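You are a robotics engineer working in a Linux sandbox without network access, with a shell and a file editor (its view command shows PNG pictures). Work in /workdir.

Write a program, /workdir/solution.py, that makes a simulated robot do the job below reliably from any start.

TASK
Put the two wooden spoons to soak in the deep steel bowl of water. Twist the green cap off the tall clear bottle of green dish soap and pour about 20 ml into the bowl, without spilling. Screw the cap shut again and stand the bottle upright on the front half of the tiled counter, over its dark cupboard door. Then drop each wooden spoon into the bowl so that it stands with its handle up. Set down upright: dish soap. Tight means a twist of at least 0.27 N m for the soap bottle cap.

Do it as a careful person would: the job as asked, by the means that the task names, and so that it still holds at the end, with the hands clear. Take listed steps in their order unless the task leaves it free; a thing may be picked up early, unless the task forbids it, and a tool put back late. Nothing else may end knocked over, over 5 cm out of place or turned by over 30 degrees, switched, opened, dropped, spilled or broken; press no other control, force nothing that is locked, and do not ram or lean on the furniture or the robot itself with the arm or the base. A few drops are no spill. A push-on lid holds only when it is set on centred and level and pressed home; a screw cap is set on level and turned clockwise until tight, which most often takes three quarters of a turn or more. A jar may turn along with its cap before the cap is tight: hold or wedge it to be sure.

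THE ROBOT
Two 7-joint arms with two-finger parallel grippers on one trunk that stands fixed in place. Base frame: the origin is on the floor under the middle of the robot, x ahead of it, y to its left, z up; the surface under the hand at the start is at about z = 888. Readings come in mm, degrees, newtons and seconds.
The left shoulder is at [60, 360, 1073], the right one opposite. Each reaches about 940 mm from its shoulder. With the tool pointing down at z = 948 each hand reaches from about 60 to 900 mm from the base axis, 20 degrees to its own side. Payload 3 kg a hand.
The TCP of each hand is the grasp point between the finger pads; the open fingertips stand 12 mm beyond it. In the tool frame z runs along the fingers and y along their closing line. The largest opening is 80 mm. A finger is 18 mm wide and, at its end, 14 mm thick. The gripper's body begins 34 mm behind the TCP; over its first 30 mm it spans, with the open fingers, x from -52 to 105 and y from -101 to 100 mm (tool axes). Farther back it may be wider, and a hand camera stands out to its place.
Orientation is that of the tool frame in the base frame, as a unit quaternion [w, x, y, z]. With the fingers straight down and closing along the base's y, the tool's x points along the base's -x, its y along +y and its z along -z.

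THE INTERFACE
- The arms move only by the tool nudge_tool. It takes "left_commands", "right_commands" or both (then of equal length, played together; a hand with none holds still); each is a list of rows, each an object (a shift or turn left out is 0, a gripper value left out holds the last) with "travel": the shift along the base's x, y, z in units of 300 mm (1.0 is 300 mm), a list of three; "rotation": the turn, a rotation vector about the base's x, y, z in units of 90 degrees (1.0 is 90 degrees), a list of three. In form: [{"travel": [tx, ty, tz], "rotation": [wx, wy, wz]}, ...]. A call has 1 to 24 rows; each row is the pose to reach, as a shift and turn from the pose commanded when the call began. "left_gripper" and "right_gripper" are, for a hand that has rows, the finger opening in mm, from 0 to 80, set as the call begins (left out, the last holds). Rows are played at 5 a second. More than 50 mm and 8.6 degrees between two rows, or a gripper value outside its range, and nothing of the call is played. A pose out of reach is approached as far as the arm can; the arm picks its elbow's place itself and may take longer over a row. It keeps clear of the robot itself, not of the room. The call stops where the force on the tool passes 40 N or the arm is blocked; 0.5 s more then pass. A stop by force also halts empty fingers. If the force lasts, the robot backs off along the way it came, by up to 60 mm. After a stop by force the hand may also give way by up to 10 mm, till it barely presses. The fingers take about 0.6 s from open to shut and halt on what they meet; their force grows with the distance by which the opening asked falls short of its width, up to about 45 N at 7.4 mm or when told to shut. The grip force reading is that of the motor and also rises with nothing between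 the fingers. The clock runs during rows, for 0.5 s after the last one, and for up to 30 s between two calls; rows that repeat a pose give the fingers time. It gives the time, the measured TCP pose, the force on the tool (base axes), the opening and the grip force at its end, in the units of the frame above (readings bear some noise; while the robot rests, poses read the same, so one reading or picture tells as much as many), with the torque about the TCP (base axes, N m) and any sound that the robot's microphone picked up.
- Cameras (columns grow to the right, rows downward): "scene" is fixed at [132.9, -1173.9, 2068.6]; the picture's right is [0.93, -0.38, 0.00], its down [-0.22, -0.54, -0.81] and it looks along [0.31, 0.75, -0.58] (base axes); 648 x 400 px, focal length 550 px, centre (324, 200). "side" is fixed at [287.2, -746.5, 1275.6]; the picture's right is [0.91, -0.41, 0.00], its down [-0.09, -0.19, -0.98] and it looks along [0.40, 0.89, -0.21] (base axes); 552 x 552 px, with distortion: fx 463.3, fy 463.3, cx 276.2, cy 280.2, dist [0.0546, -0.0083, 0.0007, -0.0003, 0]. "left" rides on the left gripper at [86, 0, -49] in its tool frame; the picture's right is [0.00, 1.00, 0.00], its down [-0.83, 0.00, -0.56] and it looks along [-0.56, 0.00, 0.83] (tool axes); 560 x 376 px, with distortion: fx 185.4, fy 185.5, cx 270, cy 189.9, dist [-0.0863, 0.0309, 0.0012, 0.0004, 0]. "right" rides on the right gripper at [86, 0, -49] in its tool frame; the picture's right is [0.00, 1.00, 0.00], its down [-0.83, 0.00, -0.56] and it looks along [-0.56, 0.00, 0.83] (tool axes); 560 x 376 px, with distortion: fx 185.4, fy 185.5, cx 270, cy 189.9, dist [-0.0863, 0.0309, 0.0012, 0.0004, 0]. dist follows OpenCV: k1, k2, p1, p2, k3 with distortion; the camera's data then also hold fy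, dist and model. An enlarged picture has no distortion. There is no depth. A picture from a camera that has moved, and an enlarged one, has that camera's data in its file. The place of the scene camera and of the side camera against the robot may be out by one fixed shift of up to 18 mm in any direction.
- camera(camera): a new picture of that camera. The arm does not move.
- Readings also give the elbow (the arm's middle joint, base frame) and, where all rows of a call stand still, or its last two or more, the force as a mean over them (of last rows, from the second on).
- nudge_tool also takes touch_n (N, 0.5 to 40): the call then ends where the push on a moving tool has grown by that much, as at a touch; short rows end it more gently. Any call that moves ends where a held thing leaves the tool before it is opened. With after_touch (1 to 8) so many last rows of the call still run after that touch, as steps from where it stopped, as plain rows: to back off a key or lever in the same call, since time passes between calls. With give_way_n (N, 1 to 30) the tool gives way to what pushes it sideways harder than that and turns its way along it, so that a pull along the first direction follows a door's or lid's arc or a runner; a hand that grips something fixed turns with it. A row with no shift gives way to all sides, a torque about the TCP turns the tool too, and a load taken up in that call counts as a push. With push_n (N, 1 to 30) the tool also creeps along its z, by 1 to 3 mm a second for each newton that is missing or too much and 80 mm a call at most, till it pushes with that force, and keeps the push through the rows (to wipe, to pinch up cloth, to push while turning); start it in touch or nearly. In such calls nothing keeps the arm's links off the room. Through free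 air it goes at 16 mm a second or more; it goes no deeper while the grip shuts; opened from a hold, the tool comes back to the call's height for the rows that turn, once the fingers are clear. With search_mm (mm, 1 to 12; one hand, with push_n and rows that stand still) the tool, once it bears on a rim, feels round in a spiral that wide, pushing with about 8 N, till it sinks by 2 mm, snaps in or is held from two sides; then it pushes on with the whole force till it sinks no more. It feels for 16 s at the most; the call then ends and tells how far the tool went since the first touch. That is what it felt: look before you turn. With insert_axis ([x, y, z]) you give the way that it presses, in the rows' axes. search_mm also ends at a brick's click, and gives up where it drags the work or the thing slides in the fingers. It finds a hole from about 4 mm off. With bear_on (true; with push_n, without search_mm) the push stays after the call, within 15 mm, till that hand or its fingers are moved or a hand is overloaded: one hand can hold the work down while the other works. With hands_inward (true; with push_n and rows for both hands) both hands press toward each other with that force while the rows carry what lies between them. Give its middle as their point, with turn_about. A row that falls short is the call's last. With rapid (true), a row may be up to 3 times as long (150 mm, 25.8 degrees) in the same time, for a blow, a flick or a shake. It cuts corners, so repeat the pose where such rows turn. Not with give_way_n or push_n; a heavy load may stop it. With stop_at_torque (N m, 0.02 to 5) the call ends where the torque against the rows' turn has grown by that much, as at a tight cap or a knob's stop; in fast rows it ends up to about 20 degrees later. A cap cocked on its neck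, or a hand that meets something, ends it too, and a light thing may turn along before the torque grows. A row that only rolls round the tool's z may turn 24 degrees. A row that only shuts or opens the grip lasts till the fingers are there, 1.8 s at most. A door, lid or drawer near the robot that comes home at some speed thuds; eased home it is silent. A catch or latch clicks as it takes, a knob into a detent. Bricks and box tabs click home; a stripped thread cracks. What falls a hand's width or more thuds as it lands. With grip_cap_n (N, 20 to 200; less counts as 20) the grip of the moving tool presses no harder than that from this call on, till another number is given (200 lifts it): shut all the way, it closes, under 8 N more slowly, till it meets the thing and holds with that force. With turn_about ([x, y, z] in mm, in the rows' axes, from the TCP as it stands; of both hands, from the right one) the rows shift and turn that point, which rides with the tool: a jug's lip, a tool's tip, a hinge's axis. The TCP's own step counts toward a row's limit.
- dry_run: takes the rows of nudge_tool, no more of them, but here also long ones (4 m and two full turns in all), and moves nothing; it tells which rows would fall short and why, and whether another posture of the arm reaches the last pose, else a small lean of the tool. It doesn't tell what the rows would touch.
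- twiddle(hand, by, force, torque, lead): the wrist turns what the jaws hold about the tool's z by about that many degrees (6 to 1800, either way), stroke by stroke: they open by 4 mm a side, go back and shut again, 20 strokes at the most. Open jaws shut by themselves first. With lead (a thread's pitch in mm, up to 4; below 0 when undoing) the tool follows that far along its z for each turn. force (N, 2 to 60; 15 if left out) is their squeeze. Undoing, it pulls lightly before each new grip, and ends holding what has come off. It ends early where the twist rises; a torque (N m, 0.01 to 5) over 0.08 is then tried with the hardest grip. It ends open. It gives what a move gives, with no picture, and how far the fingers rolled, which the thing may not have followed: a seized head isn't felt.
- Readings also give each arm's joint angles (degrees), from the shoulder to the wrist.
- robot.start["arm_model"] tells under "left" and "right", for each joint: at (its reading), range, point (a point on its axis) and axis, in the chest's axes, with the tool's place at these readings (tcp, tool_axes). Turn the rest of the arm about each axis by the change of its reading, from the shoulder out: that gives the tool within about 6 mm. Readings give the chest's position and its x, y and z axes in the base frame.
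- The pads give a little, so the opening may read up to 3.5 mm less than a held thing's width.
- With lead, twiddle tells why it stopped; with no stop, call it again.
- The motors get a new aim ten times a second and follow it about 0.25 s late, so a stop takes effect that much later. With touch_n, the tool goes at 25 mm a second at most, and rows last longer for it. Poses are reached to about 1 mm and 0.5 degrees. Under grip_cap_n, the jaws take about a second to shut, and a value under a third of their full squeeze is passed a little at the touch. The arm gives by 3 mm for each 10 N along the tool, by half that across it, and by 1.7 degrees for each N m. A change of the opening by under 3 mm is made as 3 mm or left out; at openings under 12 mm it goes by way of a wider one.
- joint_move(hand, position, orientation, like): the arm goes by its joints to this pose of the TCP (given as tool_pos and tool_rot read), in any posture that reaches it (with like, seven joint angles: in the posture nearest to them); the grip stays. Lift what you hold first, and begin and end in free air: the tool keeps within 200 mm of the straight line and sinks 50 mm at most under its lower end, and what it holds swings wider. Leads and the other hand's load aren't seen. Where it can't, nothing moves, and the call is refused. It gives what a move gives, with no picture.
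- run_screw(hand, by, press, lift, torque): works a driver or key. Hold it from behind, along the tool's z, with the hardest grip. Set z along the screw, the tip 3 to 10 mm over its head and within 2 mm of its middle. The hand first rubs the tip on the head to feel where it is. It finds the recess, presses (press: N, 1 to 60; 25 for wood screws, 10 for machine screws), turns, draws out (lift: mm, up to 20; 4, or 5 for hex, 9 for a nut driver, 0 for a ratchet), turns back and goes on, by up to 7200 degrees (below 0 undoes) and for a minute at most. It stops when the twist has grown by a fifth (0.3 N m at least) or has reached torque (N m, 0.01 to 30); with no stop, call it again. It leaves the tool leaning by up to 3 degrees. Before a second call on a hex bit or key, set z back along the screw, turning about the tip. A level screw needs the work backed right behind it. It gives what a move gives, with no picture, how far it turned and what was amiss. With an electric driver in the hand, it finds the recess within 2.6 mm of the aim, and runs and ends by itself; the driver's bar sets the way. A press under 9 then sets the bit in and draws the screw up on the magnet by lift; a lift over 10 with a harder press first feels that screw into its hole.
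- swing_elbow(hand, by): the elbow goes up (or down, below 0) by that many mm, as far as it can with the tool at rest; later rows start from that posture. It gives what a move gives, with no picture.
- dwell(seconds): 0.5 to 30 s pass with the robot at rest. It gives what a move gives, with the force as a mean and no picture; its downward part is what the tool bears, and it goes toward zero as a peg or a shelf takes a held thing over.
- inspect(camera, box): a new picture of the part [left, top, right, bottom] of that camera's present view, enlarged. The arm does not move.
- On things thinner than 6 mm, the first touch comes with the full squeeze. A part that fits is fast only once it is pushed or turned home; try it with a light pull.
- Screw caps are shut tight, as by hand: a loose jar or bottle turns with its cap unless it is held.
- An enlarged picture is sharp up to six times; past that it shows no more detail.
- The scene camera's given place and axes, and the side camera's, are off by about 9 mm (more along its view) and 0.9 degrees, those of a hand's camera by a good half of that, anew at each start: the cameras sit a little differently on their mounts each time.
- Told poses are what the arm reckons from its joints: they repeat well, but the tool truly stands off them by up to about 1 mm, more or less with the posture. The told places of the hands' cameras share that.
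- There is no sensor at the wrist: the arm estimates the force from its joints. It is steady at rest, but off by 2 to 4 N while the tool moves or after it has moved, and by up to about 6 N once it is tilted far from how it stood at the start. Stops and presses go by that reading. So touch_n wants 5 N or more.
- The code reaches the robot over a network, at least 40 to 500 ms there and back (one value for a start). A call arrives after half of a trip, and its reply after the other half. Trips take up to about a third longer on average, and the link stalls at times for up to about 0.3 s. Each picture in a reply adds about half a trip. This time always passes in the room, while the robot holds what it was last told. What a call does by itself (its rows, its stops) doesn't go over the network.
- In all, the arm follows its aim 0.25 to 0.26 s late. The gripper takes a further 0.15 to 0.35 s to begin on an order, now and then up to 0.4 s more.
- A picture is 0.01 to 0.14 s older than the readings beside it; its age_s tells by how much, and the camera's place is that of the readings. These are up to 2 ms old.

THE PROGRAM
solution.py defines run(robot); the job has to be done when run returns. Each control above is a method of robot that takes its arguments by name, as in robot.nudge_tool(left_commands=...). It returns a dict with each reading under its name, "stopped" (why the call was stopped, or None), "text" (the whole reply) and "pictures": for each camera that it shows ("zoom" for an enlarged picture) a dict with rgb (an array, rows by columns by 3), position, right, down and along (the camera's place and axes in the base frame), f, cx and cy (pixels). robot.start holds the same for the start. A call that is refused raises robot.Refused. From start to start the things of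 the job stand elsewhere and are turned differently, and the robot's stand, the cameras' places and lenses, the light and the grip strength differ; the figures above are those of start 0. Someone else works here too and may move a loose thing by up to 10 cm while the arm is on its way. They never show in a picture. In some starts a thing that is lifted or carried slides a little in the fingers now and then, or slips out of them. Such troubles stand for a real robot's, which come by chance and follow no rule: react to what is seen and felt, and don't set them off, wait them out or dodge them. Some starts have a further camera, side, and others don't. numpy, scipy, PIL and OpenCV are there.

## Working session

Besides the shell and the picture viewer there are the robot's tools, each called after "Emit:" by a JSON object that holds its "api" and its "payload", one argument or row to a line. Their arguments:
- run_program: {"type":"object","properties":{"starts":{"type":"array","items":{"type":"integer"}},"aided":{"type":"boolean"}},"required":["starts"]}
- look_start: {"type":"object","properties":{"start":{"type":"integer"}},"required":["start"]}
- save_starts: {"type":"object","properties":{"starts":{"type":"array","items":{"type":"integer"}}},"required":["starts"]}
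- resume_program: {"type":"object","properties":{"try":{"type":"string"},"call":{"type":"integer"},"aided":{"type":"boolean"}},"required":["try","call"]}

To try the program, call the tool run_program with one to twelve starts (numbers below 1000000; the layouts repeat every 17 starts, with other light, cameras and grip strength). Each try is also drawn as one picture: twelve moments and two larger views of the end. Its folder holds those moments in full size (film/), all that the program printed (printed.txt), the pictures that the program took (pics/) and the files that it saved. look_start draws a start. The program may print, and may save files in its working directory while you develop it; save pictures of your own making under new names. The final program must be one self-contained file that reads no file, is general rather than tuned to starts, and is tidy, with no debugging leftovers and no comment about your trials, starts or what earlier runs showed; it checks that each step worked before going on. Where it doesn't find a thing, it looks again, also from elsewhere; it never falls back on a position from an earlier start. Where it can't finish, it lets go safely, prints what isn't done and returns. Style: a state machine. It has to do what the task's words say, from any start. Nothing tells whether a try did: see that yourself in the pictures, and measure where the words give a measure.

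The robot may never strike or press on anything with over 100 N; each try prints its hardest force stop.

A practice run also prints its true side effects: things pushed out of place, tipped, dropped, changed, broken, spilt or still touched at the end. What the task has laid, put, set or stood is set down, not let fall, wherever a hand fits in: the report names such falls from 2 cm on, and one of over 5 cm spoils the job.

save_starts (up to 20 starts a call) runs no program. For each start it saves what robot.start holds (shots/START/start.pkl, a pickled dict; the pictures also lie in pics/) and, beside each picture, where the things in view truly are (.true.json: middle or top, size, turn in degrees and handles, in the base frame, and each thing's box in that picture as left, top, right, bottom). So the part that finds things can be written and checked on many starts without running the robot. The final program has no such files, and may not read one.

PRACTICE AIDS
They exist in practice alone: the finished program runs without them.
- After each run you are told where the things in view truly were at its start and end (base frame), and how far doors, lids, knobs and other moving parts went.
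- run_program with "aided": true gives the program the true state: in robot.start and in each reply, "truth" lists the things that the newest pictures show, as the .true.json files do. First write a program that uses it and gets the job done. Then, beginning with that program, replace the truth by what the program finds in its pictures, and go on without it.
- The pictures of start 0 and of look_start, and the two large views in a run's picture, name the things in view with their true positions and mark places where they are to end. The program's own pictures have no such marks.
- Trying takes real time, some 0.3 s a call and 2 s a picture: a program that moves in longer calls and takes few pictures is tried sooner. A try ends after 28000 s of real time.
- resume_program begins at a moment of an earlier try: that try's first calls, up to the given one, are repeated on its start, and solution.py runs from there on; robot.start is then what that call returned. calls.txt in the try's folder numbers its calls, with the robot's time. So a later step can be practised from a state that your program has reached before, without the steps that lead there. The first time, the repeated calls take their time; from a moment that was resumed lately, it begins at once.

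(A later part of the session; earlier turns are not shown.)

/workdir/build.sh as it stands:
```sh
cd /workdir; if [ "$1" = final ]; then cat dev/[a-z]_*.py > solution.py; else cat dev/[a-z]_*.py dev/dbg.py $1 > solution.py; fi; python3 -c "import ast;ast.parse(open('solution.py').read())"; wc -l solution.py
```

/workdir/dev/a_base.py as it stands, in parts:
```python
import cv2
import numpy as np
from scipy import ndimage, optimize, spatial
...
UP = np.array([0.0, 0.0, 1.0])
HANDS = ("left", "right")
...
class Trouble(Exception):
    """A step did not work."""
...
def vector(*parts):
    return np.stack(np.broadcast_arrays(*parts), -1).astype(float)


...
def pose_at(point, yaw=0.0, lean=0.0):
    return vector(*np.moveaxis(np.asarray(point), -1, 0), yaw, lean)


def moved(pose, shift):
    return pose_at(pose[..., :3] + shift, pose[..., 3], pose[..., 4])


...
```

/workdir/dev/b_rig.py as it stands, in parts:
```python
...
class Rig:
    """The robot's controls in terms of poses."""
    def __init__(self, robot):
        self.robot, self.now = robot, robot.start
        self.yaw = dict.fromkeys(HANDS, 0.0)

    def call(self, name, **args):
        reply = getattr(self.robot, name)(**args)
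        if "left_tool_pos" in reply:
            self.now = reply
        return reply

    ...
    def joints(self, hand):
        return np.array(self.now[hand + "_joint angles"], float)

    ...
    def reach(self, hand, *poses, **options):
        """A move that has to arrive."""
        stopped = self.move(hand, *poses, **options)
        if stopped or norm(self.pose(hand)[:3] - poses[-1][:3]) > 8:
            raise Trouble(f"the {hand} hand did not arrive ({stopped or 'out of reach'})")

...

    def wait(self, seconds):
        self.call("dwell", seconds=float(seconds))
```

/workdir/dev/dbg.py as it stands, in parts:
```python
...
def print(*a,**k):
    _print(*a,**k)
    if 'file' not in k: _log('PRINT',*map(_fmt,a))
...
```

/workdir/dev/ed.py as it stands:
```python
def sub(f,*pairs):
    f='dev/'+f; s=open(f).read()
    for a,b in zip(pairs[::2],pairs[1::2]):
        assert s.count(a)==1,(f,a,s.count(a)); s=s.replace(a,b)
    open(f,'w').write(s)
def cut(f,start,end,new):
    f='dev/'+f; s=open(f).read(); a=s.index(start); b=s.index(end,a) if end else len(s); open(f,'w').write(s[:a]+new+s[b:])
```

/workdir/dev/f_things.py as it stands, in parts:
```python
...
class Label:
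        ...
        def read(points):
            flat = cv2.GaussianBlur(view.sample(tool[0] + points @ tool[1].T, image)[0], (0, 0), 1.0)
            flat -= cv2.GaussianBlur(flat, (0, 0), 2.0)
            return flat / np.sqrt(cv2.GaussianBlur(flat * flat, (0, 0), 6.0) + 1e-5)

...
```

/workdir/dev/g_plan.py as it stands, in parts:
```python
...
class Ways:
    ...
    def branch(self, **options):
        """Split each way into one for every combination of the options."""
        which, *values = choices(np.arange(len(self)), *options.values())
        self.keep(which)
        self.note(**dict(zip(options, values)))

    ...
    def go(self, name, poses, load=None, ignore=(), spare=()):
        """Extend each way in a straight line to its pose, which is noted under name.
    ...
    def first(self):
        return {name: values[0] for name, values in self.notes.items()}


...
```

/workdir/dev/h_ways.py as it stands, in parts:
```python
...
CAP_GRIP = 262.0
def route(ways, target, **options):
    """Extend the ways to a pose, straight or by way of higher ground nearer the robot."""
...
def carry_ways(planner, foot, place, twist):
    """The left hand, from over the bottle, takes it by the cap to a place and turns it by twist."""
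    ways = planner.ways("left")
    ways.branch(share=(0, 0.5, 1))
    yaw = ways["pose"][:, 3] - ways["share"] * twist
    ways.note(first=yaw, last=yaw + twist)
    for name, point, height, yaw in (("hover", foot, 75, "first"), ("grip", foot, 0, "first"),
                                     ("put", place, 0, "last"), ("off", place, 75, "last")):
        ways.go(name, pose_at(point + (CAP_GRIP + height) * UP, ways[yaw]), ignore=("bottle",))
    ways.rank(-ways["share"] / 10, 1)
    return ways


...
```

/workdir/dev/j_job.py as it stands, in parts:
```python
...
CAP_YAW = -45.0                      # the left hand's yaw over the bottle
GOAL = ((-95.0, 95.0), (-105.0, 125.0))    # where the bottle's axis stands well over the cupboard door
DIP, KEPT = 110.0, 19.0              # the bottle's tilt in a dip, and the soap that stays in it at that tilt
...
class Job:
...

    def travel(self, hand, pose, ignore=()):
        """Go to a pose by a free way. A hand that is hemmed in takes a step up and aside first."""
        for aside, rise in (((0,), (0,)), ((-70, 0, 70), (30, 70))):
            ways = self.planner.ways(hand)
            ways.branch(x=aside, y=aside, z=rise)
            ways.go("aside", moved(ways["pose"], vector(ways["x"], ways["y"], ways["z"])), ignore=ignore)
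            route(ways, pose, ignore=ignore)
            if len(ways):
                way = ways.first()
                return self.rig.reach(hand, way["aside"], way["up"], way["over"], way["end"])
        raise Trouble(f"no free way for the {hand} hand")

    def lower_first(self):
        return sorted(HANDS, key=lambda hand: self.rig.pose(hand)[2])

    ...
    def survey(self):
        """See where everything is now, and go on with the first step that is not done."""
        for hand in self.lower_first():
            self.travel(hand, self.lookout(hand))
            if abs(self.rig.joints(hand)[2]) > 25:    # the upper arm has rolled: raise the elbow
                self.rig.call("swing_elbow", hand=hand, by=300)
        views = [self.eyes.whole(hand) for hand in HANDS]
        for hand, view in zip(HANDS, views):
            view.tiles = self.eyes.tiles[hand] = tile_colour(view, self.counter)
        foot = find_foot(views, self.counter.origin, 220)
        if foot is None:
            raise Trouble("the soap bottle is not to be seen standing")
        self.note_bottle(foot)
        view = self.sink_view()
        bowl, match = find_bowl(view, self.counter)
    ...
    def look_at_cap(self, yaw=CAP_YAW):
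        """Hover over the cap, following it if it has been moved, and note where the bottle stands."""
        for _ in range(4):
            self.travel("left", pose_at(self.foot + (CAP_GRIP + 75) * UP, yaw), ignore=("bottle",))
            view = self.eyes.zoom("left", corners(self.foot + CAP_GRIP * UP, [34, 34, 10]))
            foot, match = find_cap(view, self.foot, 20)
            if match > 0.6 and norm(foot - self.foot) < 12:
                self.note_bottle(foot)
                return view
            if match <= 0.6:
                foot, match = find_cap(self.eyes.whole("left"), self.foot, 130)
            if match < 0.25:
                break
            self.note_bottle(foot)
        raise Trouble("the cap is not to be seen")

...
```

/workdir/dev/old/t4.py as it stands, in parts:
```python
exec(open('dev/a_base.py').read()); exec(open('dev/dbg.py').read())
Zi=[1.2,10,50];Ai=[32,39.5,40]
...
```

```bash
cd /workdir && python3 - <<'EOF'
exec(open('dev/ed.py').read())
cut('j_job.py','    def travel(self, hand, pose, ignore=()):','    def lower_first','''    def travel(self, hand, *poses, ignore=()):
        """Go to the first of the poses that has a free way. A hand that is hemmed in takes a step up and aside first."""
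        for aside, rise in (((0,), (0,)), ((-70, 0, 70), (30, 70))):
            for pose in poses:
                ways = self.planner.ways(hand)
                ways.branch(x=aside, y=aside, z=rise)
                ways.go("aside", moved(ways["pose"], vector(ways["x"], ways["y"], ways["z"])), ignore=ignore)
                route(ways, pose, ignore=ignore)
                if len(ways):
                    way = ways.first()
                    return self.rig.reach(hand, way["aside"], way["up"], way["over"], way["end"])
        raise Trouble(f"no free way for the {hand} hand")

''')
sub('j_job.py','''            if abs(self.rig.joints(hand)[2]) > 25:    # the upper arm has rolled: raise the elbow
                self.rig.call("swing_elbow", hand=hand, by=300)
''','''            self.rig.unwind(hand)
''','''            self.travel("left", pose_at(self.foot + (CAP_GRIP + 75) * UP, yaw), ignore=("bottle",))
''','''            self.travel("left", *pose_at(self.foot + CAP_GRIP * UP + OVER_CAP, yaw), ignore=("bottle",))
''','''GOAL = (''','''OVER_CAP = np.array([(0, 0, 75), (0, 0, 50), (-30, 0, 55), (-60, 0, 55)], float)    # where it hovers, as far as it reaches
GOAL = (''')
sub('h_ways.py','''(("hover", foot, 75, "first"), ("grip", foot, 0, "first"),
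                                     ("put", place, 0, "last"), ("off", place, 75, "last"))''','''(("hover", foot, 45, "first"), ("grip", foot, 0, "first"),
                                     ("put", place, 0, "last"), ("off", place, 75, "last"))''')
sub('b_rig.py','''    def wait(self, seconds):''','''    def unwind(self, hand):
        """Over many moves the upper arm rolls: with the hand in free air, bring it back to its first posture."""
        if abs(self.joints(hand)[2]) > 15:
            with contextlib.suppress(self.robot.Refused):
                self.call("joint_move", hand=hand, position=self.now[hand + "_tool_pos"],
                          orientation=self.now[hand + "_tool_rot"], like=self.home[hand])

    def wait(self, seconds):''','''        self.yaw = dict.fromkeys(HANDS, 0.0)
''','''        self.yaw = dict.fromkeys(HANDS, 0.0)
        self.home = {hand: self.joints(hand).tolist() for hand in HANDS}
''')
sub('a_base.py','import cv2\n','import contextlib\n\nimport cv2\n')
EOF
cat resume.sh; ls runs/032_start1025/state_1[4-9]*; cat > /tmp/home.py <<'EOF'
Rig.home={'left':[8.9,-22.0,8.3,97.0,3.2,104.8,17.4],'right':[11.1,-0.3,5.6,84.5,0.0,95.7,16.8]}
EOF
sh resume.sh runs/032_start1025/state_185.pkl /tmp/home.py; python3 - <<'EOF'
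import pickle,glob
for f in sorted(glob.glob('/workdir/shots/*/start.pkl'))[:50:3]:
    s=pickle.load(open(f,'rb')); print(f.split('/')[-2],s['left_joint angles'],s['right_joint angles'])
EOF
```

```text
# sh resume.sh runs/DIR/state_NNN.pkl [extra.py]: builds a solution that goes on from a saved job state
cd /workdir; python3 - $1 $2 <<'P'
import sys,base64,zlib
d=base64.b64encode(zlib.compress(open(sys.argv[1],'rb').read())).decode()
open('/tmp/res.py','w').write(f'''
import base64,zlib
_D=zlib.decompress(base64.b64decode("{d}"))
def run(robot):
    state,job=_load(_D,robot); job.work_through(state)
'''+(open(sys.argv[2]).read() if len(sys.argv)>2 else ''))
P
sh build.sh /tmp/res.py
runs/032_start1025/state_141.pkl
runs/032_start1025/state_151.pkl
runs/032_start1025/state_153.pkl
runs/032_start1025/state_157.pkl
runs/032_start1025/state_159.pkl
runs/032_start1025/state_169.pkl
runs/032_start1025/state_171.pkl
runs/032_start1025/state_185.pkl
runs/032_start1025/state_196.pkl
runs/032_start1025/state_197.pkl
1799 solution.py
0 [8.9, -22.0, 8.3, 97.0, 3.2, 104.8, 17.4] [11.1, -0.3, 5.6, 84.5, 0.0, 95.7, 16.8]
11 [-1.9, -3.6, 0.4, 88.5, 0.0, 95.0, -1.5] [15.8, -7.8, 5.6, 86.4, 0.8, 101.4, 21.5]
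14 [7.5, -18.4, 8.7, 98.8, 2.8, 99.4, 16.2] [11.7, -21.6, 8.4, 102.1, 3.2, 99.1, 20.0]
2 [14.6, -8.3, 6.0, 81.5, 0.9, 106.8, 20.8] [12.5, -18.2, 9.4, 96.9, 3.0, 101.1, 22.0]
5 [12.4, -21.3, 8.9, 105.1, 3.2, 95.9, 21.1] [16.1, -13.6, 9.2, 90.9, 2.2, 102.5, 25.7]
502 [6.6, -8.5, 5.4, 87.1, 0.8, 101.3, 12.1] [11.4, -4.0, 4.9, 80.3, 0.4, 103.7, 16.3]
505 [5.9, -19.9, 7.3, 100.7, 2.5, 99.1, 13.2] [23.6, -7.8, 6.4, 84.0, 0.9, 103.8, 30.3]
508 [5.5, -12.6, -1.6, 86.8, -0.4, 105.8, 3.9] [17.6, -12.0, 9.3, 89.9, 2.0, 102.0, 27.1]
7 [3.8, -3.7, 3.7, 83.1, 0.2, 100.5, 7.5] [12.9, -6.4, 5.0, 91.8, 0.5, 94.6, 17.9]
777003 [-3.2, -3.3, -2.0, 80.8, -0.1, 102.5, -5.2] [18.1, -15.3, 9.5, 103.9, 2.5, 91.3, 27.2]
90010 [4.7, -25.8, 2.6, 108.4, 1.1, 97.3, 7.2] [19.1, -10.3, 7.7, 83.5, 1.5, 106.6, 27.0]
90013 [-7.1, -6.6, -0.5, 85.6, -0.1, 101.0, -7.6] [24.5, -7.5, 7.9, 89.9, 1.1, 97.6, 32.5]
90016 [4.7, -4.5, 1.0, 91.0, 0.1, 93.5, 5.7] [21.1, -10.2, 7.4, 87.5, 1.3, 102.4, 28.6]
```

Emit:
{"api": "resume_program", "payload": {
  "try": "032_start1025",
  "call": 185,
  "aided": true
}}

```text
start 1025: the program ran to its end; ended at 518 s after 61 calls; force stops 0; side effects: none; picture: runs/033_start1025/film.png
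truly, at the start (base frame, mm): dish soap bottle middle [690.0, 204.0, 1019.0], turned 145.0 degrees; mixer bowl middle [788.0, -187.0, 835.0], turned -90.0 degrees; tiled counter top [680.0, 200.0, 888.0], turned -90.0 degrees; wooden spoon middle [601.0, -61.0, 896.0], turned 70.0 degrees; wooden spoon middle [911.0, 64.0, 896.0], turned -12.0 degrees; soap bottle cap middle [690.0, 204.0, 1148.0], turned 145.0 degrees
truly, at the end (base frame, mm): dish soap bottle middle [651.0, 252.0, 1019.0], turned 70.0 degrees; mixer bowl middle [796.0, -188.0, 835.0], turned -89.0 degrees; tiled counter top [680.0, 200.0, 888.0], turned -90.0 degrees; wooden spoon middle [843.0, -137.0, 882.0], turned -147.0 degrees; wooden spoon middle [787.0, -114.0, 896.0], turned -100.0 degrees; soap bottle cap middle [651.0, 252.0, 1148.0], turned 110.0 degrees
truly, parts that move: hand sink cold tap turns from 0 (shut) to 90 (open) degrees: 0 at the start, 0 to 0 on the way, 0 at the end; hand sink hot tap turns from 0 (shut) to 90 (open) degrees: 0 at the start, 0 to 0 on the way, -0 at the end; hand soap pump slides from 0 (shut) to 13 (open) mm: -0 at the start, -0 to -0 on the way, -0 at the end; microwave timer dial turns from 0 (shut) to 300 (open) degrees: 0 at the start, 0 to 0 on the way, 0 at the end
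Done, with 19 ml of soap.
```

```bash
cd /workdir && ls runs | tail -3; grep -v "^   truth\|^[0-9]* v[0-9]" runs/033_start1025/log.txt | grep "joint\|PRINT\|=====\|plan_\|find_again" | sed 's/F \[[^]]*\]//' | tr -s ' ' | cut -c1-220 | head -40; grep -B1 "joint" runs/033_start1025/log.txt | cut -c1-200 | head
```

```text
032_start1030
032_start1031
033_start1025
===== survey 0
3 t393 joint r {'position': [616.9, -197.6, 1237.9], 'orientation': [-0.002, -0.002, 1.0, 0.0], 'like': [11.1, -0.3, 5.6, 84.5, 0.0, 95.7, 16.8]} [ 617. -197.6 1237.7 0.3 0. ] w 50.2 q [17, 4, -1, 89, 0, 87, 16] 
5 t398 joint l {'position': [617.8, 111.9, 1237.4], 'orientation': [-0.001, 0.001, 1.0, -0.001], 'like': [8.9, -22.0, 8.3, 97.0, 3.2, 104.8, 17.4]} [ 618.2 112.1 1237.5 359.9 -0.1] w 70.5 q [22, 10, 2, 81, 0, 89, 24] 
===== choose_spoon 12
 plan_spoons state=shift_spoon hand=left spoon=Spoon[908.7 61.9 894. ] az -12 p -0 m 0.75 merit=0.95 back=180 flip=-1 rake=30 lift=55 draw=0 put=[582.4 -68.1 904.4 269.9 -30. ] 6.1s
===== shift_spoon 14
 find_again Spoon[910.4 69.8 894. ] az -12 p -0 m 0.71 0.4s
 find_again Spoon[910.3 69.3 894. ] az -12 p -0 m 0.67 0.3s
24 t438 nudge l {'touch_n': 6} [582.8 -69. 905.7 269.8 -30.1] w 10.7 q [72, 55, -42, 71, 10, 83, -55] left joints allow a turn about the tool's z of: [170.0, -190.0] | stopped in row 8 (left hand): the force on the tool 
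===== survey 27
29 t450 joint l {'position': [617.5, 112.1, 1237.1], 'orientation': [-0.003, 0.0, 1.0, -0.001], 'like': [8.9, -22.0, 8.3, 97.0, 3.2, 104.8, 17.4]} [ 617.9 112.4 1236.6 360.2 -0.5] w 39.5 q [25, 10, -1, 81, 0, 89, 24] 
===== choose_spoon 37
 plan_spoons state=soak_spoon hand=right spoon=Spoon[582.8 -40.6 894. ] az 89 p -0 m 0.76 merit=0.54 back=205 flip=-1 rake=22 side=105 gap=20 2.4s
===== soak_spoon 39
 find_again Spoon[584.2 -31.7 894. ] az 90 p -0 m 0.73 0.4s
 find_again Spoon[585.5 -23.3 894. ] az 91 p -0 m 0.57 0.4s
===== survey 53
55 t506 joint r {'position': [617.2, -197.5, 1237.2], 'orientation': [0.004, 0.002, 1.0, -0.003], 'like': [11.1, -0.3, 5.6, 84.5, 0.0, 95.7, 16.8]} [ 617.1 -197.2 1237.3 -0.2 0.5] w 49.9 q [8, 4, 9, 89, -1, 87, 17] 
===== park_hands 59
PRINT Done, with 19 ml of soap.
2 t389 nudge r  [ 616.9 -197.6 1237.9    0.2   -0.2] F [0.5 1.1 0.2] w 50.2 q [126, -36, -84, 87, -35, 97, 39] 
3 t393 joint r {'position': [616.9, -197.6, 1237.9], 'orientation': [-0.002, -0.002, 1.0, 0.0], 'like': [11.1, -0.3, 5.6, 84.5, 0.0, 95.7, 16.8]} [ 617.  -197.6 1237.7    0.3    0. ] F [0.5 1.  0. ] w
4 t397 nudge l  [ 617.8  111.9 1237.4  359.9   -0.1] F [1.3 0.7 0.8] w 70.5 q [9, 11, 17, 81, -3, 89, 26] 
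5 t398 joint l {'position': [617.8, 111.9, 1237.4], 'orientation': [-0.001, 0.001, 1.0, -0.001], 'like': [8.9, -22.0, 8.3, 97.0, 3.2, 104.8, 17.4]} [ 618.2  112.1 1237.5  359.9   -0.1] F [ 1.7 -0.2  0
--
   truth ('spoon', ([582, -36, 947], 90, 8))
24 t438 nudge l {'touch_n': 6} [582.8 -69.  905.7 269.8 -30.1] F [2.1 0.5 2.3] w 10.7 q [72, 55, -42, 71, 10, 83, -55] left joints allow a turn about the tool's z of: [170.0, -190.0] | stopped in row 
--
28 t447 nudge l  [ 617.5  112.1 1237.1  360.    -0.3] F [ 1.2 -0.5 -1.2] w 39.5 q [79, 22, -70, 80, 21, 92, 11] 
29 t450 joint l {'position': [617.5, 112.1, 1237.1], 'orientation': [-0.003, 0.0, 1.0, -0.001], 'like': [8.9, -22.0, 8.3, 97.0, 3.2, 104.8, 17.4]} [ 617.9  112.4 1236.6  360.2   -0.5] F [ 0.7 -0.1 -0.
```

```bash
cd /workdir && sh build.sh
```

```text
1793 solution.py
```

Emit:
{"api": "run_program", "payload": {
  "starts": [1024,1031,1032,1033,1034,1035,1036,2040,2041,2042,2043,2045],
  "aided": true
}}

```text
start 1024: the program ran to its end; ended at 572 s after 265 calls; force stops 0; side effects: none; picture: runs/034_start1024/film.png
truly, at the start (base frame, mm): dish soap bottle middle [746.0, 265.0, 1019.0], turned -15.0 degrees; mixer bowl middle [838.0, -137.0, 835.0], turned -90.0 degrees; tiled counter top [730.0, 250.0, 888.0], turned -90.0 degrees; wooden spoon middle [667.0, 11.0, 896.0], turned -87.0 degrees; wooden spoon middle [919.0, 122.0, 896.0], turned -5.0 degrees; soap bottle cap middle [746.0, 265.0, 1148.0], turned -15.0 degrees
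truly, at the end (base frame, mm): dish soap bottle middle [658.0, 300.0, 1019.0], turned 68.0 degrees; mixer bowl middle [835.0, -138.0, 835.0], turned -87.0 degrees; tiled counter top [730.0, 250.0, 888.0], turned -90.0 degrees; wooden spoon middle [849.0, -69.0, 889.0], turned -114.0 degrees; wooden spoon middle [870.0, -86.0, 893.0], turned -136.0 degrees; soap bottle cap middle [658.0, 300.0, 1148.0], turned 120.0 degrees
truly, parts that move: hand sink cold tap turns from 0 (shut) to 90 (open) degrees: 0 at the start, 0 to 0 on the way, 0 at the end; hand sink hot tap turns from 0 (shut) to 90 (open) degrees: 0 at the start, 0 to 0 on the way, 0 at the end; hand soap pump slides from 0 (shut) to 13 (open) mm: -0 at the start, -0 to -0 on the way, -0 at the end
shift spoon: the left hand did not arrive (stopped in row 5 (left hand): the held thing left the tool; the commanded pose is now the measured one)
shift spoon: the spoon is no longer where it lay
Done, with 18 ml of soap.

start 1031: the program ran to its end; ended at 442 s after 228 calls; force stops 0; side effects: none; picture: runs/034_start1031/film.png
truly, at the start (base frame, mm): dish soap bottle middle [735.0, 234.0, 1019.0], turned 57.0 degrees; mixer bowl middle [838.0, -188.0, 835.0], turned -90.0 degrees; tiled counter top [730.0, 200.0, 888.0], turned -90.0 degrees; wooden spoon middle [599.0, -60.0, 896.0], turned 97.0 degrees; wooden spoon middle [908.0, 73.0, 896.0], turned 179.0 degrees; soap bottle cap middle [735.0, 234.0, 1148.0], turned 57.0 degrees
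truly, at the end (base frame, mm): dish soap bottle middle [698.0, 284.0, 1019.0], turned 78.0 degrees; mixer bowl middle [846.0, -188.0, 835.0], turned -90.0 degrees; tiled counter top [730.0, 200.0, 888.0], turned -90.0 degrees; wooden spoon middle [893.0, -136.0, 882.0], turned -142.0 degrees; wooden spoon middle [884.0, -132.0, 888.0], turned -132.0 degrees; soap bottle cap middle [698.0, 284.0, 1148.0], turned 128.0 degrees
truly, parts that move: hand sink cold tap turns from 0 (shut) to 90 (open) degrees: 0 at the start, 0 to 0 on the way, 0 at the end; hand sink hot tap turns from 0 (shut) to 90 (open) degrees: 0 at the start, 0 to 0 on the way, -0 at the end; hand soap pump slides from 0 (shut) to 13 (open) mm: -0 at the start, -0 to -0 on the way, -0 at the end
choose spoon: a spoon is not to be seen
choose spoon: a spoon is not to be seen
choose spoon: a spoon is not to be seen
choose spoon: a spoon is not to be seen
Done, with 18 ml of soap.

start 1032: the program ran to its end; ended at 449 s after 219 calls; force stops 0; side effects: none; picture: runs/034_start1032/film.png
truly, at the start (base frame, mm): dish soap bottle middle [713.0, 252.0, 1019.0], turned -54.0 degrees; mixer bowl middle [788.0, -137.0, 835.0], turned -90.0 degrees; tiled counter top [680.0, 250.0, 888.0], turned -90.0 degrees; wooden spoon middle [551.0, 48.0, 896.0], turned 84.0 degrees; wooden spoon middle [910.0, 110.0, 896.0], turned -17.0 degrees; soap bottle cap middle [713.0, 252.0, 1148.0], turned -54.0 degrees; bottle cap middle [885.0, 351.0, 1118.0], turned -90.0 degrees
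truly, at the end (base frame, mm): dish soap bottle middle [670.0, 300.0, 1019.0], turned 77.0 degrees; mixer bowl middle [785.0, -138.0, 835.0], turned -87.0 degrees; tiled counter top [680.0, 250.0, 888.0], turned -90.0 degrees; wooden spoon middle [824.0, -87.0, 889.0], turned -142.0 degrees; wooden spoon middle [791.0, -66.0, 895.0], turned -110.0 degrees; soap bottle cap middle [670.0, 300.0, 1148.0], turned 127.0 degrees
truly, parts that move: hand sink cold tap turns from 0 (shut) to 90 (open) degrees: 0 at the start, 0 to 0 on the way, 0 at the end; hand sink hot tap turns from 0 (shut) to 90 (open) degrees: 0 at the start, 0 to 0 on the way, 0 at the end; hand soap pump slides from 0 (shut) to 13 (open) mm: -0 at the start, -0 to -0 on the way, -0 at the end
Done, with 18 ml of soap.

start 1033: the program ran to its end; ended at 548 s after 248 calls; force stops 0; side effects: none; picture: runs/034_start1033/film.png
truly, at the start (base frame, mm): dish soap bottle middle [577.0, 227.0, 1019.0], turned 41.0 degrees; mixer bowl middle [738.0, -188.0, 835.0], turned -90.0 degrees; tiled counter top [630.0, 200.0, 888.0], turned -90.0 degrees; wooden spoon middle [527.0, -150.0, 896.0], turned 108.0 degrees; wooden spoon middle [778.0, 126.0, 896.0], turned -129.0 degrees; soap bottle cap middle [577.0, 227.0, 1148.0], turned 41.0 degrees; bottle cap middle [856.0, 318.0, 1118.0], turned -90.0 degrees; microwave timer dial middle [671.0, 656.0, 1397.0], turned to 0.0 degrees (shut 0.0, open 300.0)
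truly, at the end (base frame, mm): dish soap bottle middle [663.0, 247.0, 1019.0], turned 79.0 degrees; mixer bowl middle [746.0, -188.0, 835.0], turned -91.0 degrees; tiled counter top [630.0, 200.0, 888.0], turned -90.0 degrees; wooden spoon middle [795.0, -137.0, 882.0], turned -143.0 degrees; wooden spoon middle [730.0, -118.0, 894.0], turned -90.0 degrees; soap bottle cap middle [663.0, 247.0, 1148.0], turned 118.0 degrees; microwave timer dial middle [671.0, 656.0, 1397.0], turned to 0.0 degrees (shut 0.0, open 300.0)
truly, parts that move: microwave timer dial turns from 0 (shut) to 300 (open) degrees: 0 at the start, 0 to 0 on the way, 0 at the end; hand sink cold tap turns from 0 (shut) to 90 (open) degrees: 0 at the start, 0 to 0 on the way, 0 at the end; hand sink hot tap turns from 0 (shut) to 90 (open) degrees: 0 at the start, 0 to 0 on the way, -0 at the end; hand soap pump slides from 0 (shut) to 13 (open) mm: -0 at the start, -0 to -0 on the way, -0 at the end
Done, with 18 ml of soap.

start 1034: the program ran to its end; ended at 494 s after 236 calls; force stops 0; side effects: none; picture: runs/034_start1034/film.png
truly, at the start (base frame, mm): dish soap bottle middle [733.0, 171.0, 1019.0], turned -101.0 degrees; mixer bowl middle [838.0, -237.0, 835.0], turned -90.0 degrees; tiled counter top [730.0, 150.0, 888.0], turned -90.0 degrees; wooden spoon middle [633.0, -269.0, 896.0], turned -73.0 degrees; wooden spoon middle [912.0, 39.0, 896.0], turned 14.0 degrees; soap bottle cap middle [733.0, 171.0, 1148.0], turned -101.0 degrees; bottle cap middle [920.0, 268.0, 1118.0], turned -90.0 degrees
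truly, at the end (base frame, mm): dish soap bottle middle [669.0, 243.0, 1019.0], turned 84.0 degrees; mixer bowl middle [835.0, -238.0, 835.0], turned -87.0 degrees; tiled counter top [730.0, 150.0, 888.0], turned -90.0 degrees; wooden spoon middle [870.0, -183.0, 889.0], turned -130.0 degrees; wooden spoon middle [848.0, -175.0, 894.0], turned -116.0 degrees; soap bottle cap middle [669.0, 243.0, 1148.0], turned 119.0 degrees
truly, parts that move: hand sink cold tap turns from 0 (shut) to 90 (open) degrees: 0 at the start, 0 to 0 on the way, 0 at the end; hand sink hot tap turns from 0 (shut) to 90 (open) degrees: 0 at the start, 0 to 0 on the way, 0 at the end; hand soap pump slides from 0 (shut) to 13 (open) mm: -0 at the start, -0 to -0 on the way, -0 at the end
Done, with 18 ml of soap.

start 1035: the program ran to its end; ended at 446 s after 210 calls; force stops 0; side effects: none; picture: runs/034_start1035/film.png
truly, at the start (base frame, mm): dish soap bottle middle [684.0, 277.0, 1019.0], turned 140.0 degrees; mixer bowl middle [788.0, -138.0, 835.0], turned -90.0 degrees; tiled counter top [680.0, 250.0, 888.0], turned -90.0 degrees; wooden spoon middle [572.0, -19.0, 896.0], turned 94.0 degrees; wooden spoon middle [805.0, 209.0, 896.0], turned 85.0 degrees; soap bottle cap middle [684.0, 277.0, 1148.0], turned 140.0 degrees; bottle cap middle [903.0, 368.0, 1118.0], turned -90.0 degrees; microwave timer dial middle [721.0, 706.0, 1397.0], turned to 0.0 degrees (shut 0.0, open 300.0)
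truly, at the end (base frame, mm): dish soap bottle middle [665.0, 314.0, 1019.0], turned 81.0 degrees; mixer bowl middle [796.0, -138.0, 835.0], turned -90.0 degrees; tiled counter top [680.0, 250.0, 888.0], turned -90.0 degrees; wooden spoon middle [843.0, -85.0, 882.0], turned -142.0 degrees; wooden spoon middle [807.0, -67.0, 893.0], turned -111.0 degrees; soap bottle cap middle [665.0, 314.0, 1148.0], turned 130.0 degrees
truly, parts that move: microwave timer dial turns from 0 (shut) to 300 (open) degrees: 0 at the start, 0 to 0 on the way, 0 at the end; hand sink cold tap turns from 0 (shut) to 90 (open) degrees: 0 at the start, 0 to 0 on the way, 0 at the end; hand sink hot tap turns from 0 (shut) to 90 (open) degrees: 0 at the start, 0 to 0 on the way, 0 at the end; hand soap pump slides from 0 (shut) to 13 (open) mm: -0 at the start, -0 to -0 on the way, -0 at the end
soak spoon: the fingers met something above the counter
Done, with 18 ml of soap.

start 1036: the program ran to its end; ended at 378 s after 193 calls; force stops 0; side effects: none; picture: runs/034_start1036/film.png
truly, at the start (base frame, mm): dish soap bottle middle [595.0, 233.0, 1019.0], turned -15.0 degrees; mixer bowl middle [738.0, -188.0, 835.0], turned -90.0 degrees; tiled counter top [630.0, 200.0, 888.0], turned -90.0 degrees; wooden spoon middle [547.0, -33.0, 896.0], turned -111.0 degrees; wooden spoon middle [717.0, 181.0, 896.0], turned 97.0 degrees; soap bottle cap middle [595.0, 233.0, 1148.0], turned -15.0 degrees
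truly, at the end (base frame, mm): dish soap bottle middle [594.0, 294.0, 1019.0], turned 68.0 degrees; mixer bowl middle [735.0, -188.0, 835.0], turned -87.0 degrees; tiled counter top [630.0, 200.0, 888.0], turned -90.0 degrees; wooden spoon middle [750.0, -119.0, 890.0], turned -114.0 degrees; wooden spoon middle [700.0, -120.0, 890.0], turned -69.0 degrees; soap bottle cap middle [594.0, 294.0, 1148.0], turned 108.0 degrees; microwave timer dial middle [671.0, 656.0, 1397.0], turned to 0.0 degrees (shut 0.0, open 300.0)
truly, parts that move: hand sink cold tap turns from 0 (shut) to 90 (open) degrees: 0 at the start, 0 to 0 on the way, 0 at the end; hand sink hot tap turns from 0 (shut) to 90 (open) degrees: 0 at the start, 0 to 0 on the way, 0 at the end; hand soap pump slides from 0 (shut) to 13 (open) mm: -0 at the start, -0 to -0 on the way, -0 at the end; microwave timer dial turns from 0 (shut) to 300 (open) degrees: 0 at the start, 0 to 0 on the way, 0 at the end
Done, with 19 ml of soap.

start 2040: the program ran to its end; ended at 562 s after 229 calls; force stops 0; side effects: none; picture: runs/034_start2040/film.png
truly, at the start (base frame, mm): dish soap bottle middle [631.0, 208.0, 1019.0], turned 1.0 degrees; mixer bowl middle [738.0, -187.0, 835.0], turned -90.0 degrees; tiled counter top [630.0, 200.0, 888.0], turned -90.0 degrees; wooden spoon middle [514.0, 32.0, 896.0], turned -91.0 degrees; wooden spoon middle [867.0, 113.0, 896.0], turned -3.0 degrees; soap bottle cap middle [631.0, 208.0, 1148.0], turned 1.0 degrees; bottle cap middle [818.0, 318.0, 1118.0], turned -90.0 degrees; microwave timer dial middle [670.0, 657.0, 1397.0], turned to 0.0 degrees (shut 0.0, open 300.0); almond milk bottle middle [818.0, 318.0, 1000.0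], turned -90.0 degrees; hand soap pump middle [970.0, 273.0, 1157.0], slid to -0.0 (shut 0.0, open 13.0)
truly, at the end (base frame, mm): dish soap bottle middle [661.0, 253.0, 1019.0], turned 81.0 degrees; mixer bowl middle [735.0, -188.0, 835.0], turned -87.0 degrees; tiled counter top [630.0, 200.0, 888.0], turned -90.0 degrees; wooden spoon middle [761.0, -127.0, 889.0], turned -124.0 degrees; wooden spoon middle [700.0, -122.0, 891.0], turned -66.0 degrees; soap bottle cap middle [661.0, 253.0, 1148.0], turned 120.0 degrees; microwave timer dial middle [670.0, 657.0, 1397.0], turned to 0.0 degrees (shut 0.0, open 300.0)
truly, parts that move: microwave timer dial turns from 0 (shut) to 300 (open) degrees: 0 at the start, 0 to 0 on the way, 0 at the end; hand soap pump slides from 0 (shut) to 13 (open) mm: -0 at the start, -0 to -0 on the way, -0 at the end; hand sink cold tap turns from 0 (shut) to 90 (open) degrees: 0 at the start, 0 to 0 on the way, 0 at the end; hand sink hot tap turns from 0 (shut) to 90 (open) degrees: 0 at the start, 0 to 0 on the way, 0 at the end
Done, with 18 ml of soap.

start 2041: the program ran to its end; ended at 525 s after 250 calls; force stops 0; side effects: none; picture: runs/034_start2041/film.png
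truly, at the start (base frame, mm): dish soap bottle middle [571.0, 267.0, 1019.0], turned 27.0 degrees; mixer bowl middle [738.0, -137.0, 835.0], turned -90.0 degrees; tiled counter top [630.0, 250.0, 888.0], turned -90.0 degrees; wooden spoon middle [544.0, -145.0, 896.0], turned 74.0 degrees; wooden spoon middle [789.0, 136.0, 896.0], turned -171.0 degrees; soap bottle cap middle [571.0, 267.0, 1148.0], turned 27.0 degrees; bottle cap middle [847.0, 368.0, 1118.0], turned -90.0 degrees; microwave power dial middle [670.0, 707.0, 1494.0], turned to 180.0 degrees (shut 0.0, open 180.0)
truly, at the end (base frame, mm): dish soap bottle middle [640.0, 324.0, 1019.0], turned 81.0 degrees; mixer bowl middle [735.0, -138.0, 835.0], turned -88.0 degrees; tiled counter top [630.0, 250.0, 888.0], turned -90.0 degrees; wooden spoon middle [757.0, -75.0, 889.0], turned -119.0 degrees; wooden spoon middle [725.0, -67.0, 892.0], turned -89.0 degrees; soap bottle cap middle [640.0, 324.0, 1148.0], turned 130.0 degrees
truly, parts that move: microwave power dial turns from 0 (shut) to 180 (open) degrees: 180 at the start, 180 to 180 on the way, 180 at the end; hand sink cold tap turns from 0 (shut) to 90 (open) degrees: 0 at the start, 0 to 0 on the way, 0 at the end; hand sink hot tap turns from 0 (shut) to 90 (open) degrees: 0 at the start, 0 to 0 on the way, 0 at the end; hand soap pump slides from 0 (shut) to 13 (open) mm: -0 at the start, -0 to -0 on the way, -0 at the end
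soak spoon: the spoon is no longer where it lay
shift spoon: the left hand did not arrive (stopped in row 6 (left hand): the held thing left the tool; the commanded pose is now the measured one)
Done, with 19 ml of soap.

start 2042: the program ran to its end; ended at 441 s after 187 calls; force stops 0; side effects: none; picture: runs/034_start2042/film.png
truly, at the start (base frame, mm): dish soap bottle middle [662.0, 156.0, 1019.0], turned -174.0 degrees; mixer bowl middle [788.0, -237.0, 835.0], turned -90.0 degrees; tiled counter top [680.0, 150.0, 888.0], turned -90.0 degrees; wooden spoon middle [564.0, -214.0, 896.0], turned -90.0 degrees; wooden spoon middle [907.0, 56.0, 896.0], turned 175.0 degrees; soap bottle cap middle [662.0, 156.0, 1148.0], turned -174.0 degrees; bottle cap middle [867.0, 268.0, 1118.0], turned -90.0 degrees; microwave timer dial middle [720.0, 607.0, 1397.0], turned to 0.0 degrees (shut 0.0, open 300.0); almond milk bottle middle [867.0, 268.0, 1000.0], turned -90.0 degrees; microwave power dial middle [720.0, 607.0, 1494.0], turned to 180.0 degrees (shut 0.0, open 180.0)
truly, at the end (base frame, mm): dish soap bottle middle [653.0, 242.0, 1019.0], turned 92.0 degrees; mixer bowl middle [785.0, -238.0, 835.0], turned -88.0 degrees; tiled counter top [680.0, 150.0, 888.0], turned -90.0 degrees; wooden spoon middle [808.0, -175.0, 889.0], turned -121.0 degrees; wooden spoon middle [774.0, -169.0, 892.0], turned -85.0 degrees; soap bottle cap middle [653.0, 242.0, 1148.0], turned 130.0 degrees
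truly, parts that move: microwave timer dial turns from 0 (shut) to 300 (open) degrees: 0 at the start, 0 to 0 on the way, 0 at the end; microwave power dial turns from 0 (shut) to 180 (open) degrees: 180 at the start, 180 to 180 on the way, 180 at the end; hand sink cold tap turns from 0 (shut) to 90 (open) degrees: 0 at the start, 0 to 0 on the way, 0 at the end; hand sink hot tap turns from 0 (shut) to 90 (open) degrees: 0 at the start, 0 to 0 on the way, 0 at the end; hand soap pump slides from 0 (shut) to 13 (open) mm: -0 at the start, -0 to -0 on the way, -0 at the end
Done, with 22 ml of soap.

start 2043: the program ran to its end; ended at 289 s after 140 calls; force stops 0; side effects: none; picture: runs/034_start2043/film.png
truly, at the start (base frame, mm): dish soap bottle middle [681.0, 251.0, 1019.0], turned 175.0 degrees; mixer bowl middle [788.0, -137.0, 835.0], turned -90.0 degrees; tiled counter top [680.0, 250.0, 888.0], turned -90.0 degrees; wooden spoon middle [596.0, -235.0, 896.0], turned 103.0 degrees; wooden spoon middle [826.0, 122.0, 896.0], turned 1.0 degrees; soap bottle cap middle [681.0, 251.0, 1148.0], turned 175.0 degrees; bottle cap middle [907.0, 368.0, 1118.0], turned -90.0 degrees
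truly, at the end (base frame, mm): dish soap bottle middle [656.0, 316.0, 1019.0], turned 81.0 degrees; mixer bowl middle [786.0, -138.0, 835.0], turned -87.0 degrees; tiled counter top [680.0, 250.0, 888.0], turned -90.0 degrees; wooden spoon middle [824.0, -85.0, 888.0], turned -135.0 degrees; wooden spoon middle [826.0, 122.0, 896.0], turned 1.0 degrees; soap bottle cap middle [656.0, 316.0, 1148.0], turned 130.0 degrees
truly, parts that move: hand sink cold tap turns from 0 (shut) to 90 (open) degrees: 0 at the start, 0 to 0 on the way, 0 at the end; hand sink hot tap turns from 0 (shut) to 90 (open) degrees: 0 at the start, 0 to 0 on the way, 0 at the end; hand soap pump slides from 0 (shut) to 13 (open) mm: -0 at the start, -0 to -0 on the way, -0 at the end; microwave timer dial turns from 0 (shut) to 300 (open) degrees: 0 at the start, 0 to 0 on the way, 0 at the end; fourth cream cleanser flip lid turns from 0 (shut) to 150 (open) degrees: -0 at the start, -0 to -0 on the way, -0 at the end
Done, with 18 ml of soap.

start 2045: the program ran to its end; ended at 391 s after 190 calls; force stops 0; side effects: none; picture: runs/034_start2045/film.png
truly, at the start (base frame, mm): dish soap bottle middle [690.0, 204.0, 1019.0], turned 145.0 degrees; mixer bowl middle [788.0, -187.0, 835.0], turned -90.0 degrees; tiled counter top [680.0, 200.0, 888.0], turned -90.0 degrees; wooden spoon middle [601.0, -61.0, 896.0], turned 70.0 degrees; wooden spoon middle [911.0, 64.0, 896.0], turned -12.0 degrees; soap bottle cap middle [690.0, 204.0, 1148.0], turned 145.0 degrees; bottle cap middle [885.0, 318.0, 1118.0], turned -90.0 degrees
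truly, at the end (base frame, mm): dish soap bottle middle [642.0, 249.0, 1019.0], turned 71.0 degrees; mixer bowl middle [794.0, -188.0, 835.0], turned -94.0 degrees; tiled counter top [680.0, 200.0, 888.0], turned -90.0 degrees; wooden spoon middle [845.0, -138.0, 881.0], turned -146.0 degrees; wooden spoon middle [792.0, -116.0, 894.0], turned -100.0 degrees; soap bottle cap middle [642.0, 249.0, 1148.0], turned 110.0 degrees
truly, parts that move: hand sink cold tap turns from 0 (shut) to 90 (open) degrees: 0 at the start, 0 to 0 on the way, 0 at the end; hand sink hot tap turns from 0 (shut) to 90 (open) degrees: 0 at the start, 0 to 0 on the way, -0 at the end; hand soap pump slides from 0 (shut) to 13 (open) mm: -0 at the start, -0 to -0 on the way, -0 at the end; microwave timer dial turns from 0 (shut) to 300 (open) degrees: 0 at the start, 0 to 0 on the way, 0 at the end
Done, with 21 ml of soap.
```

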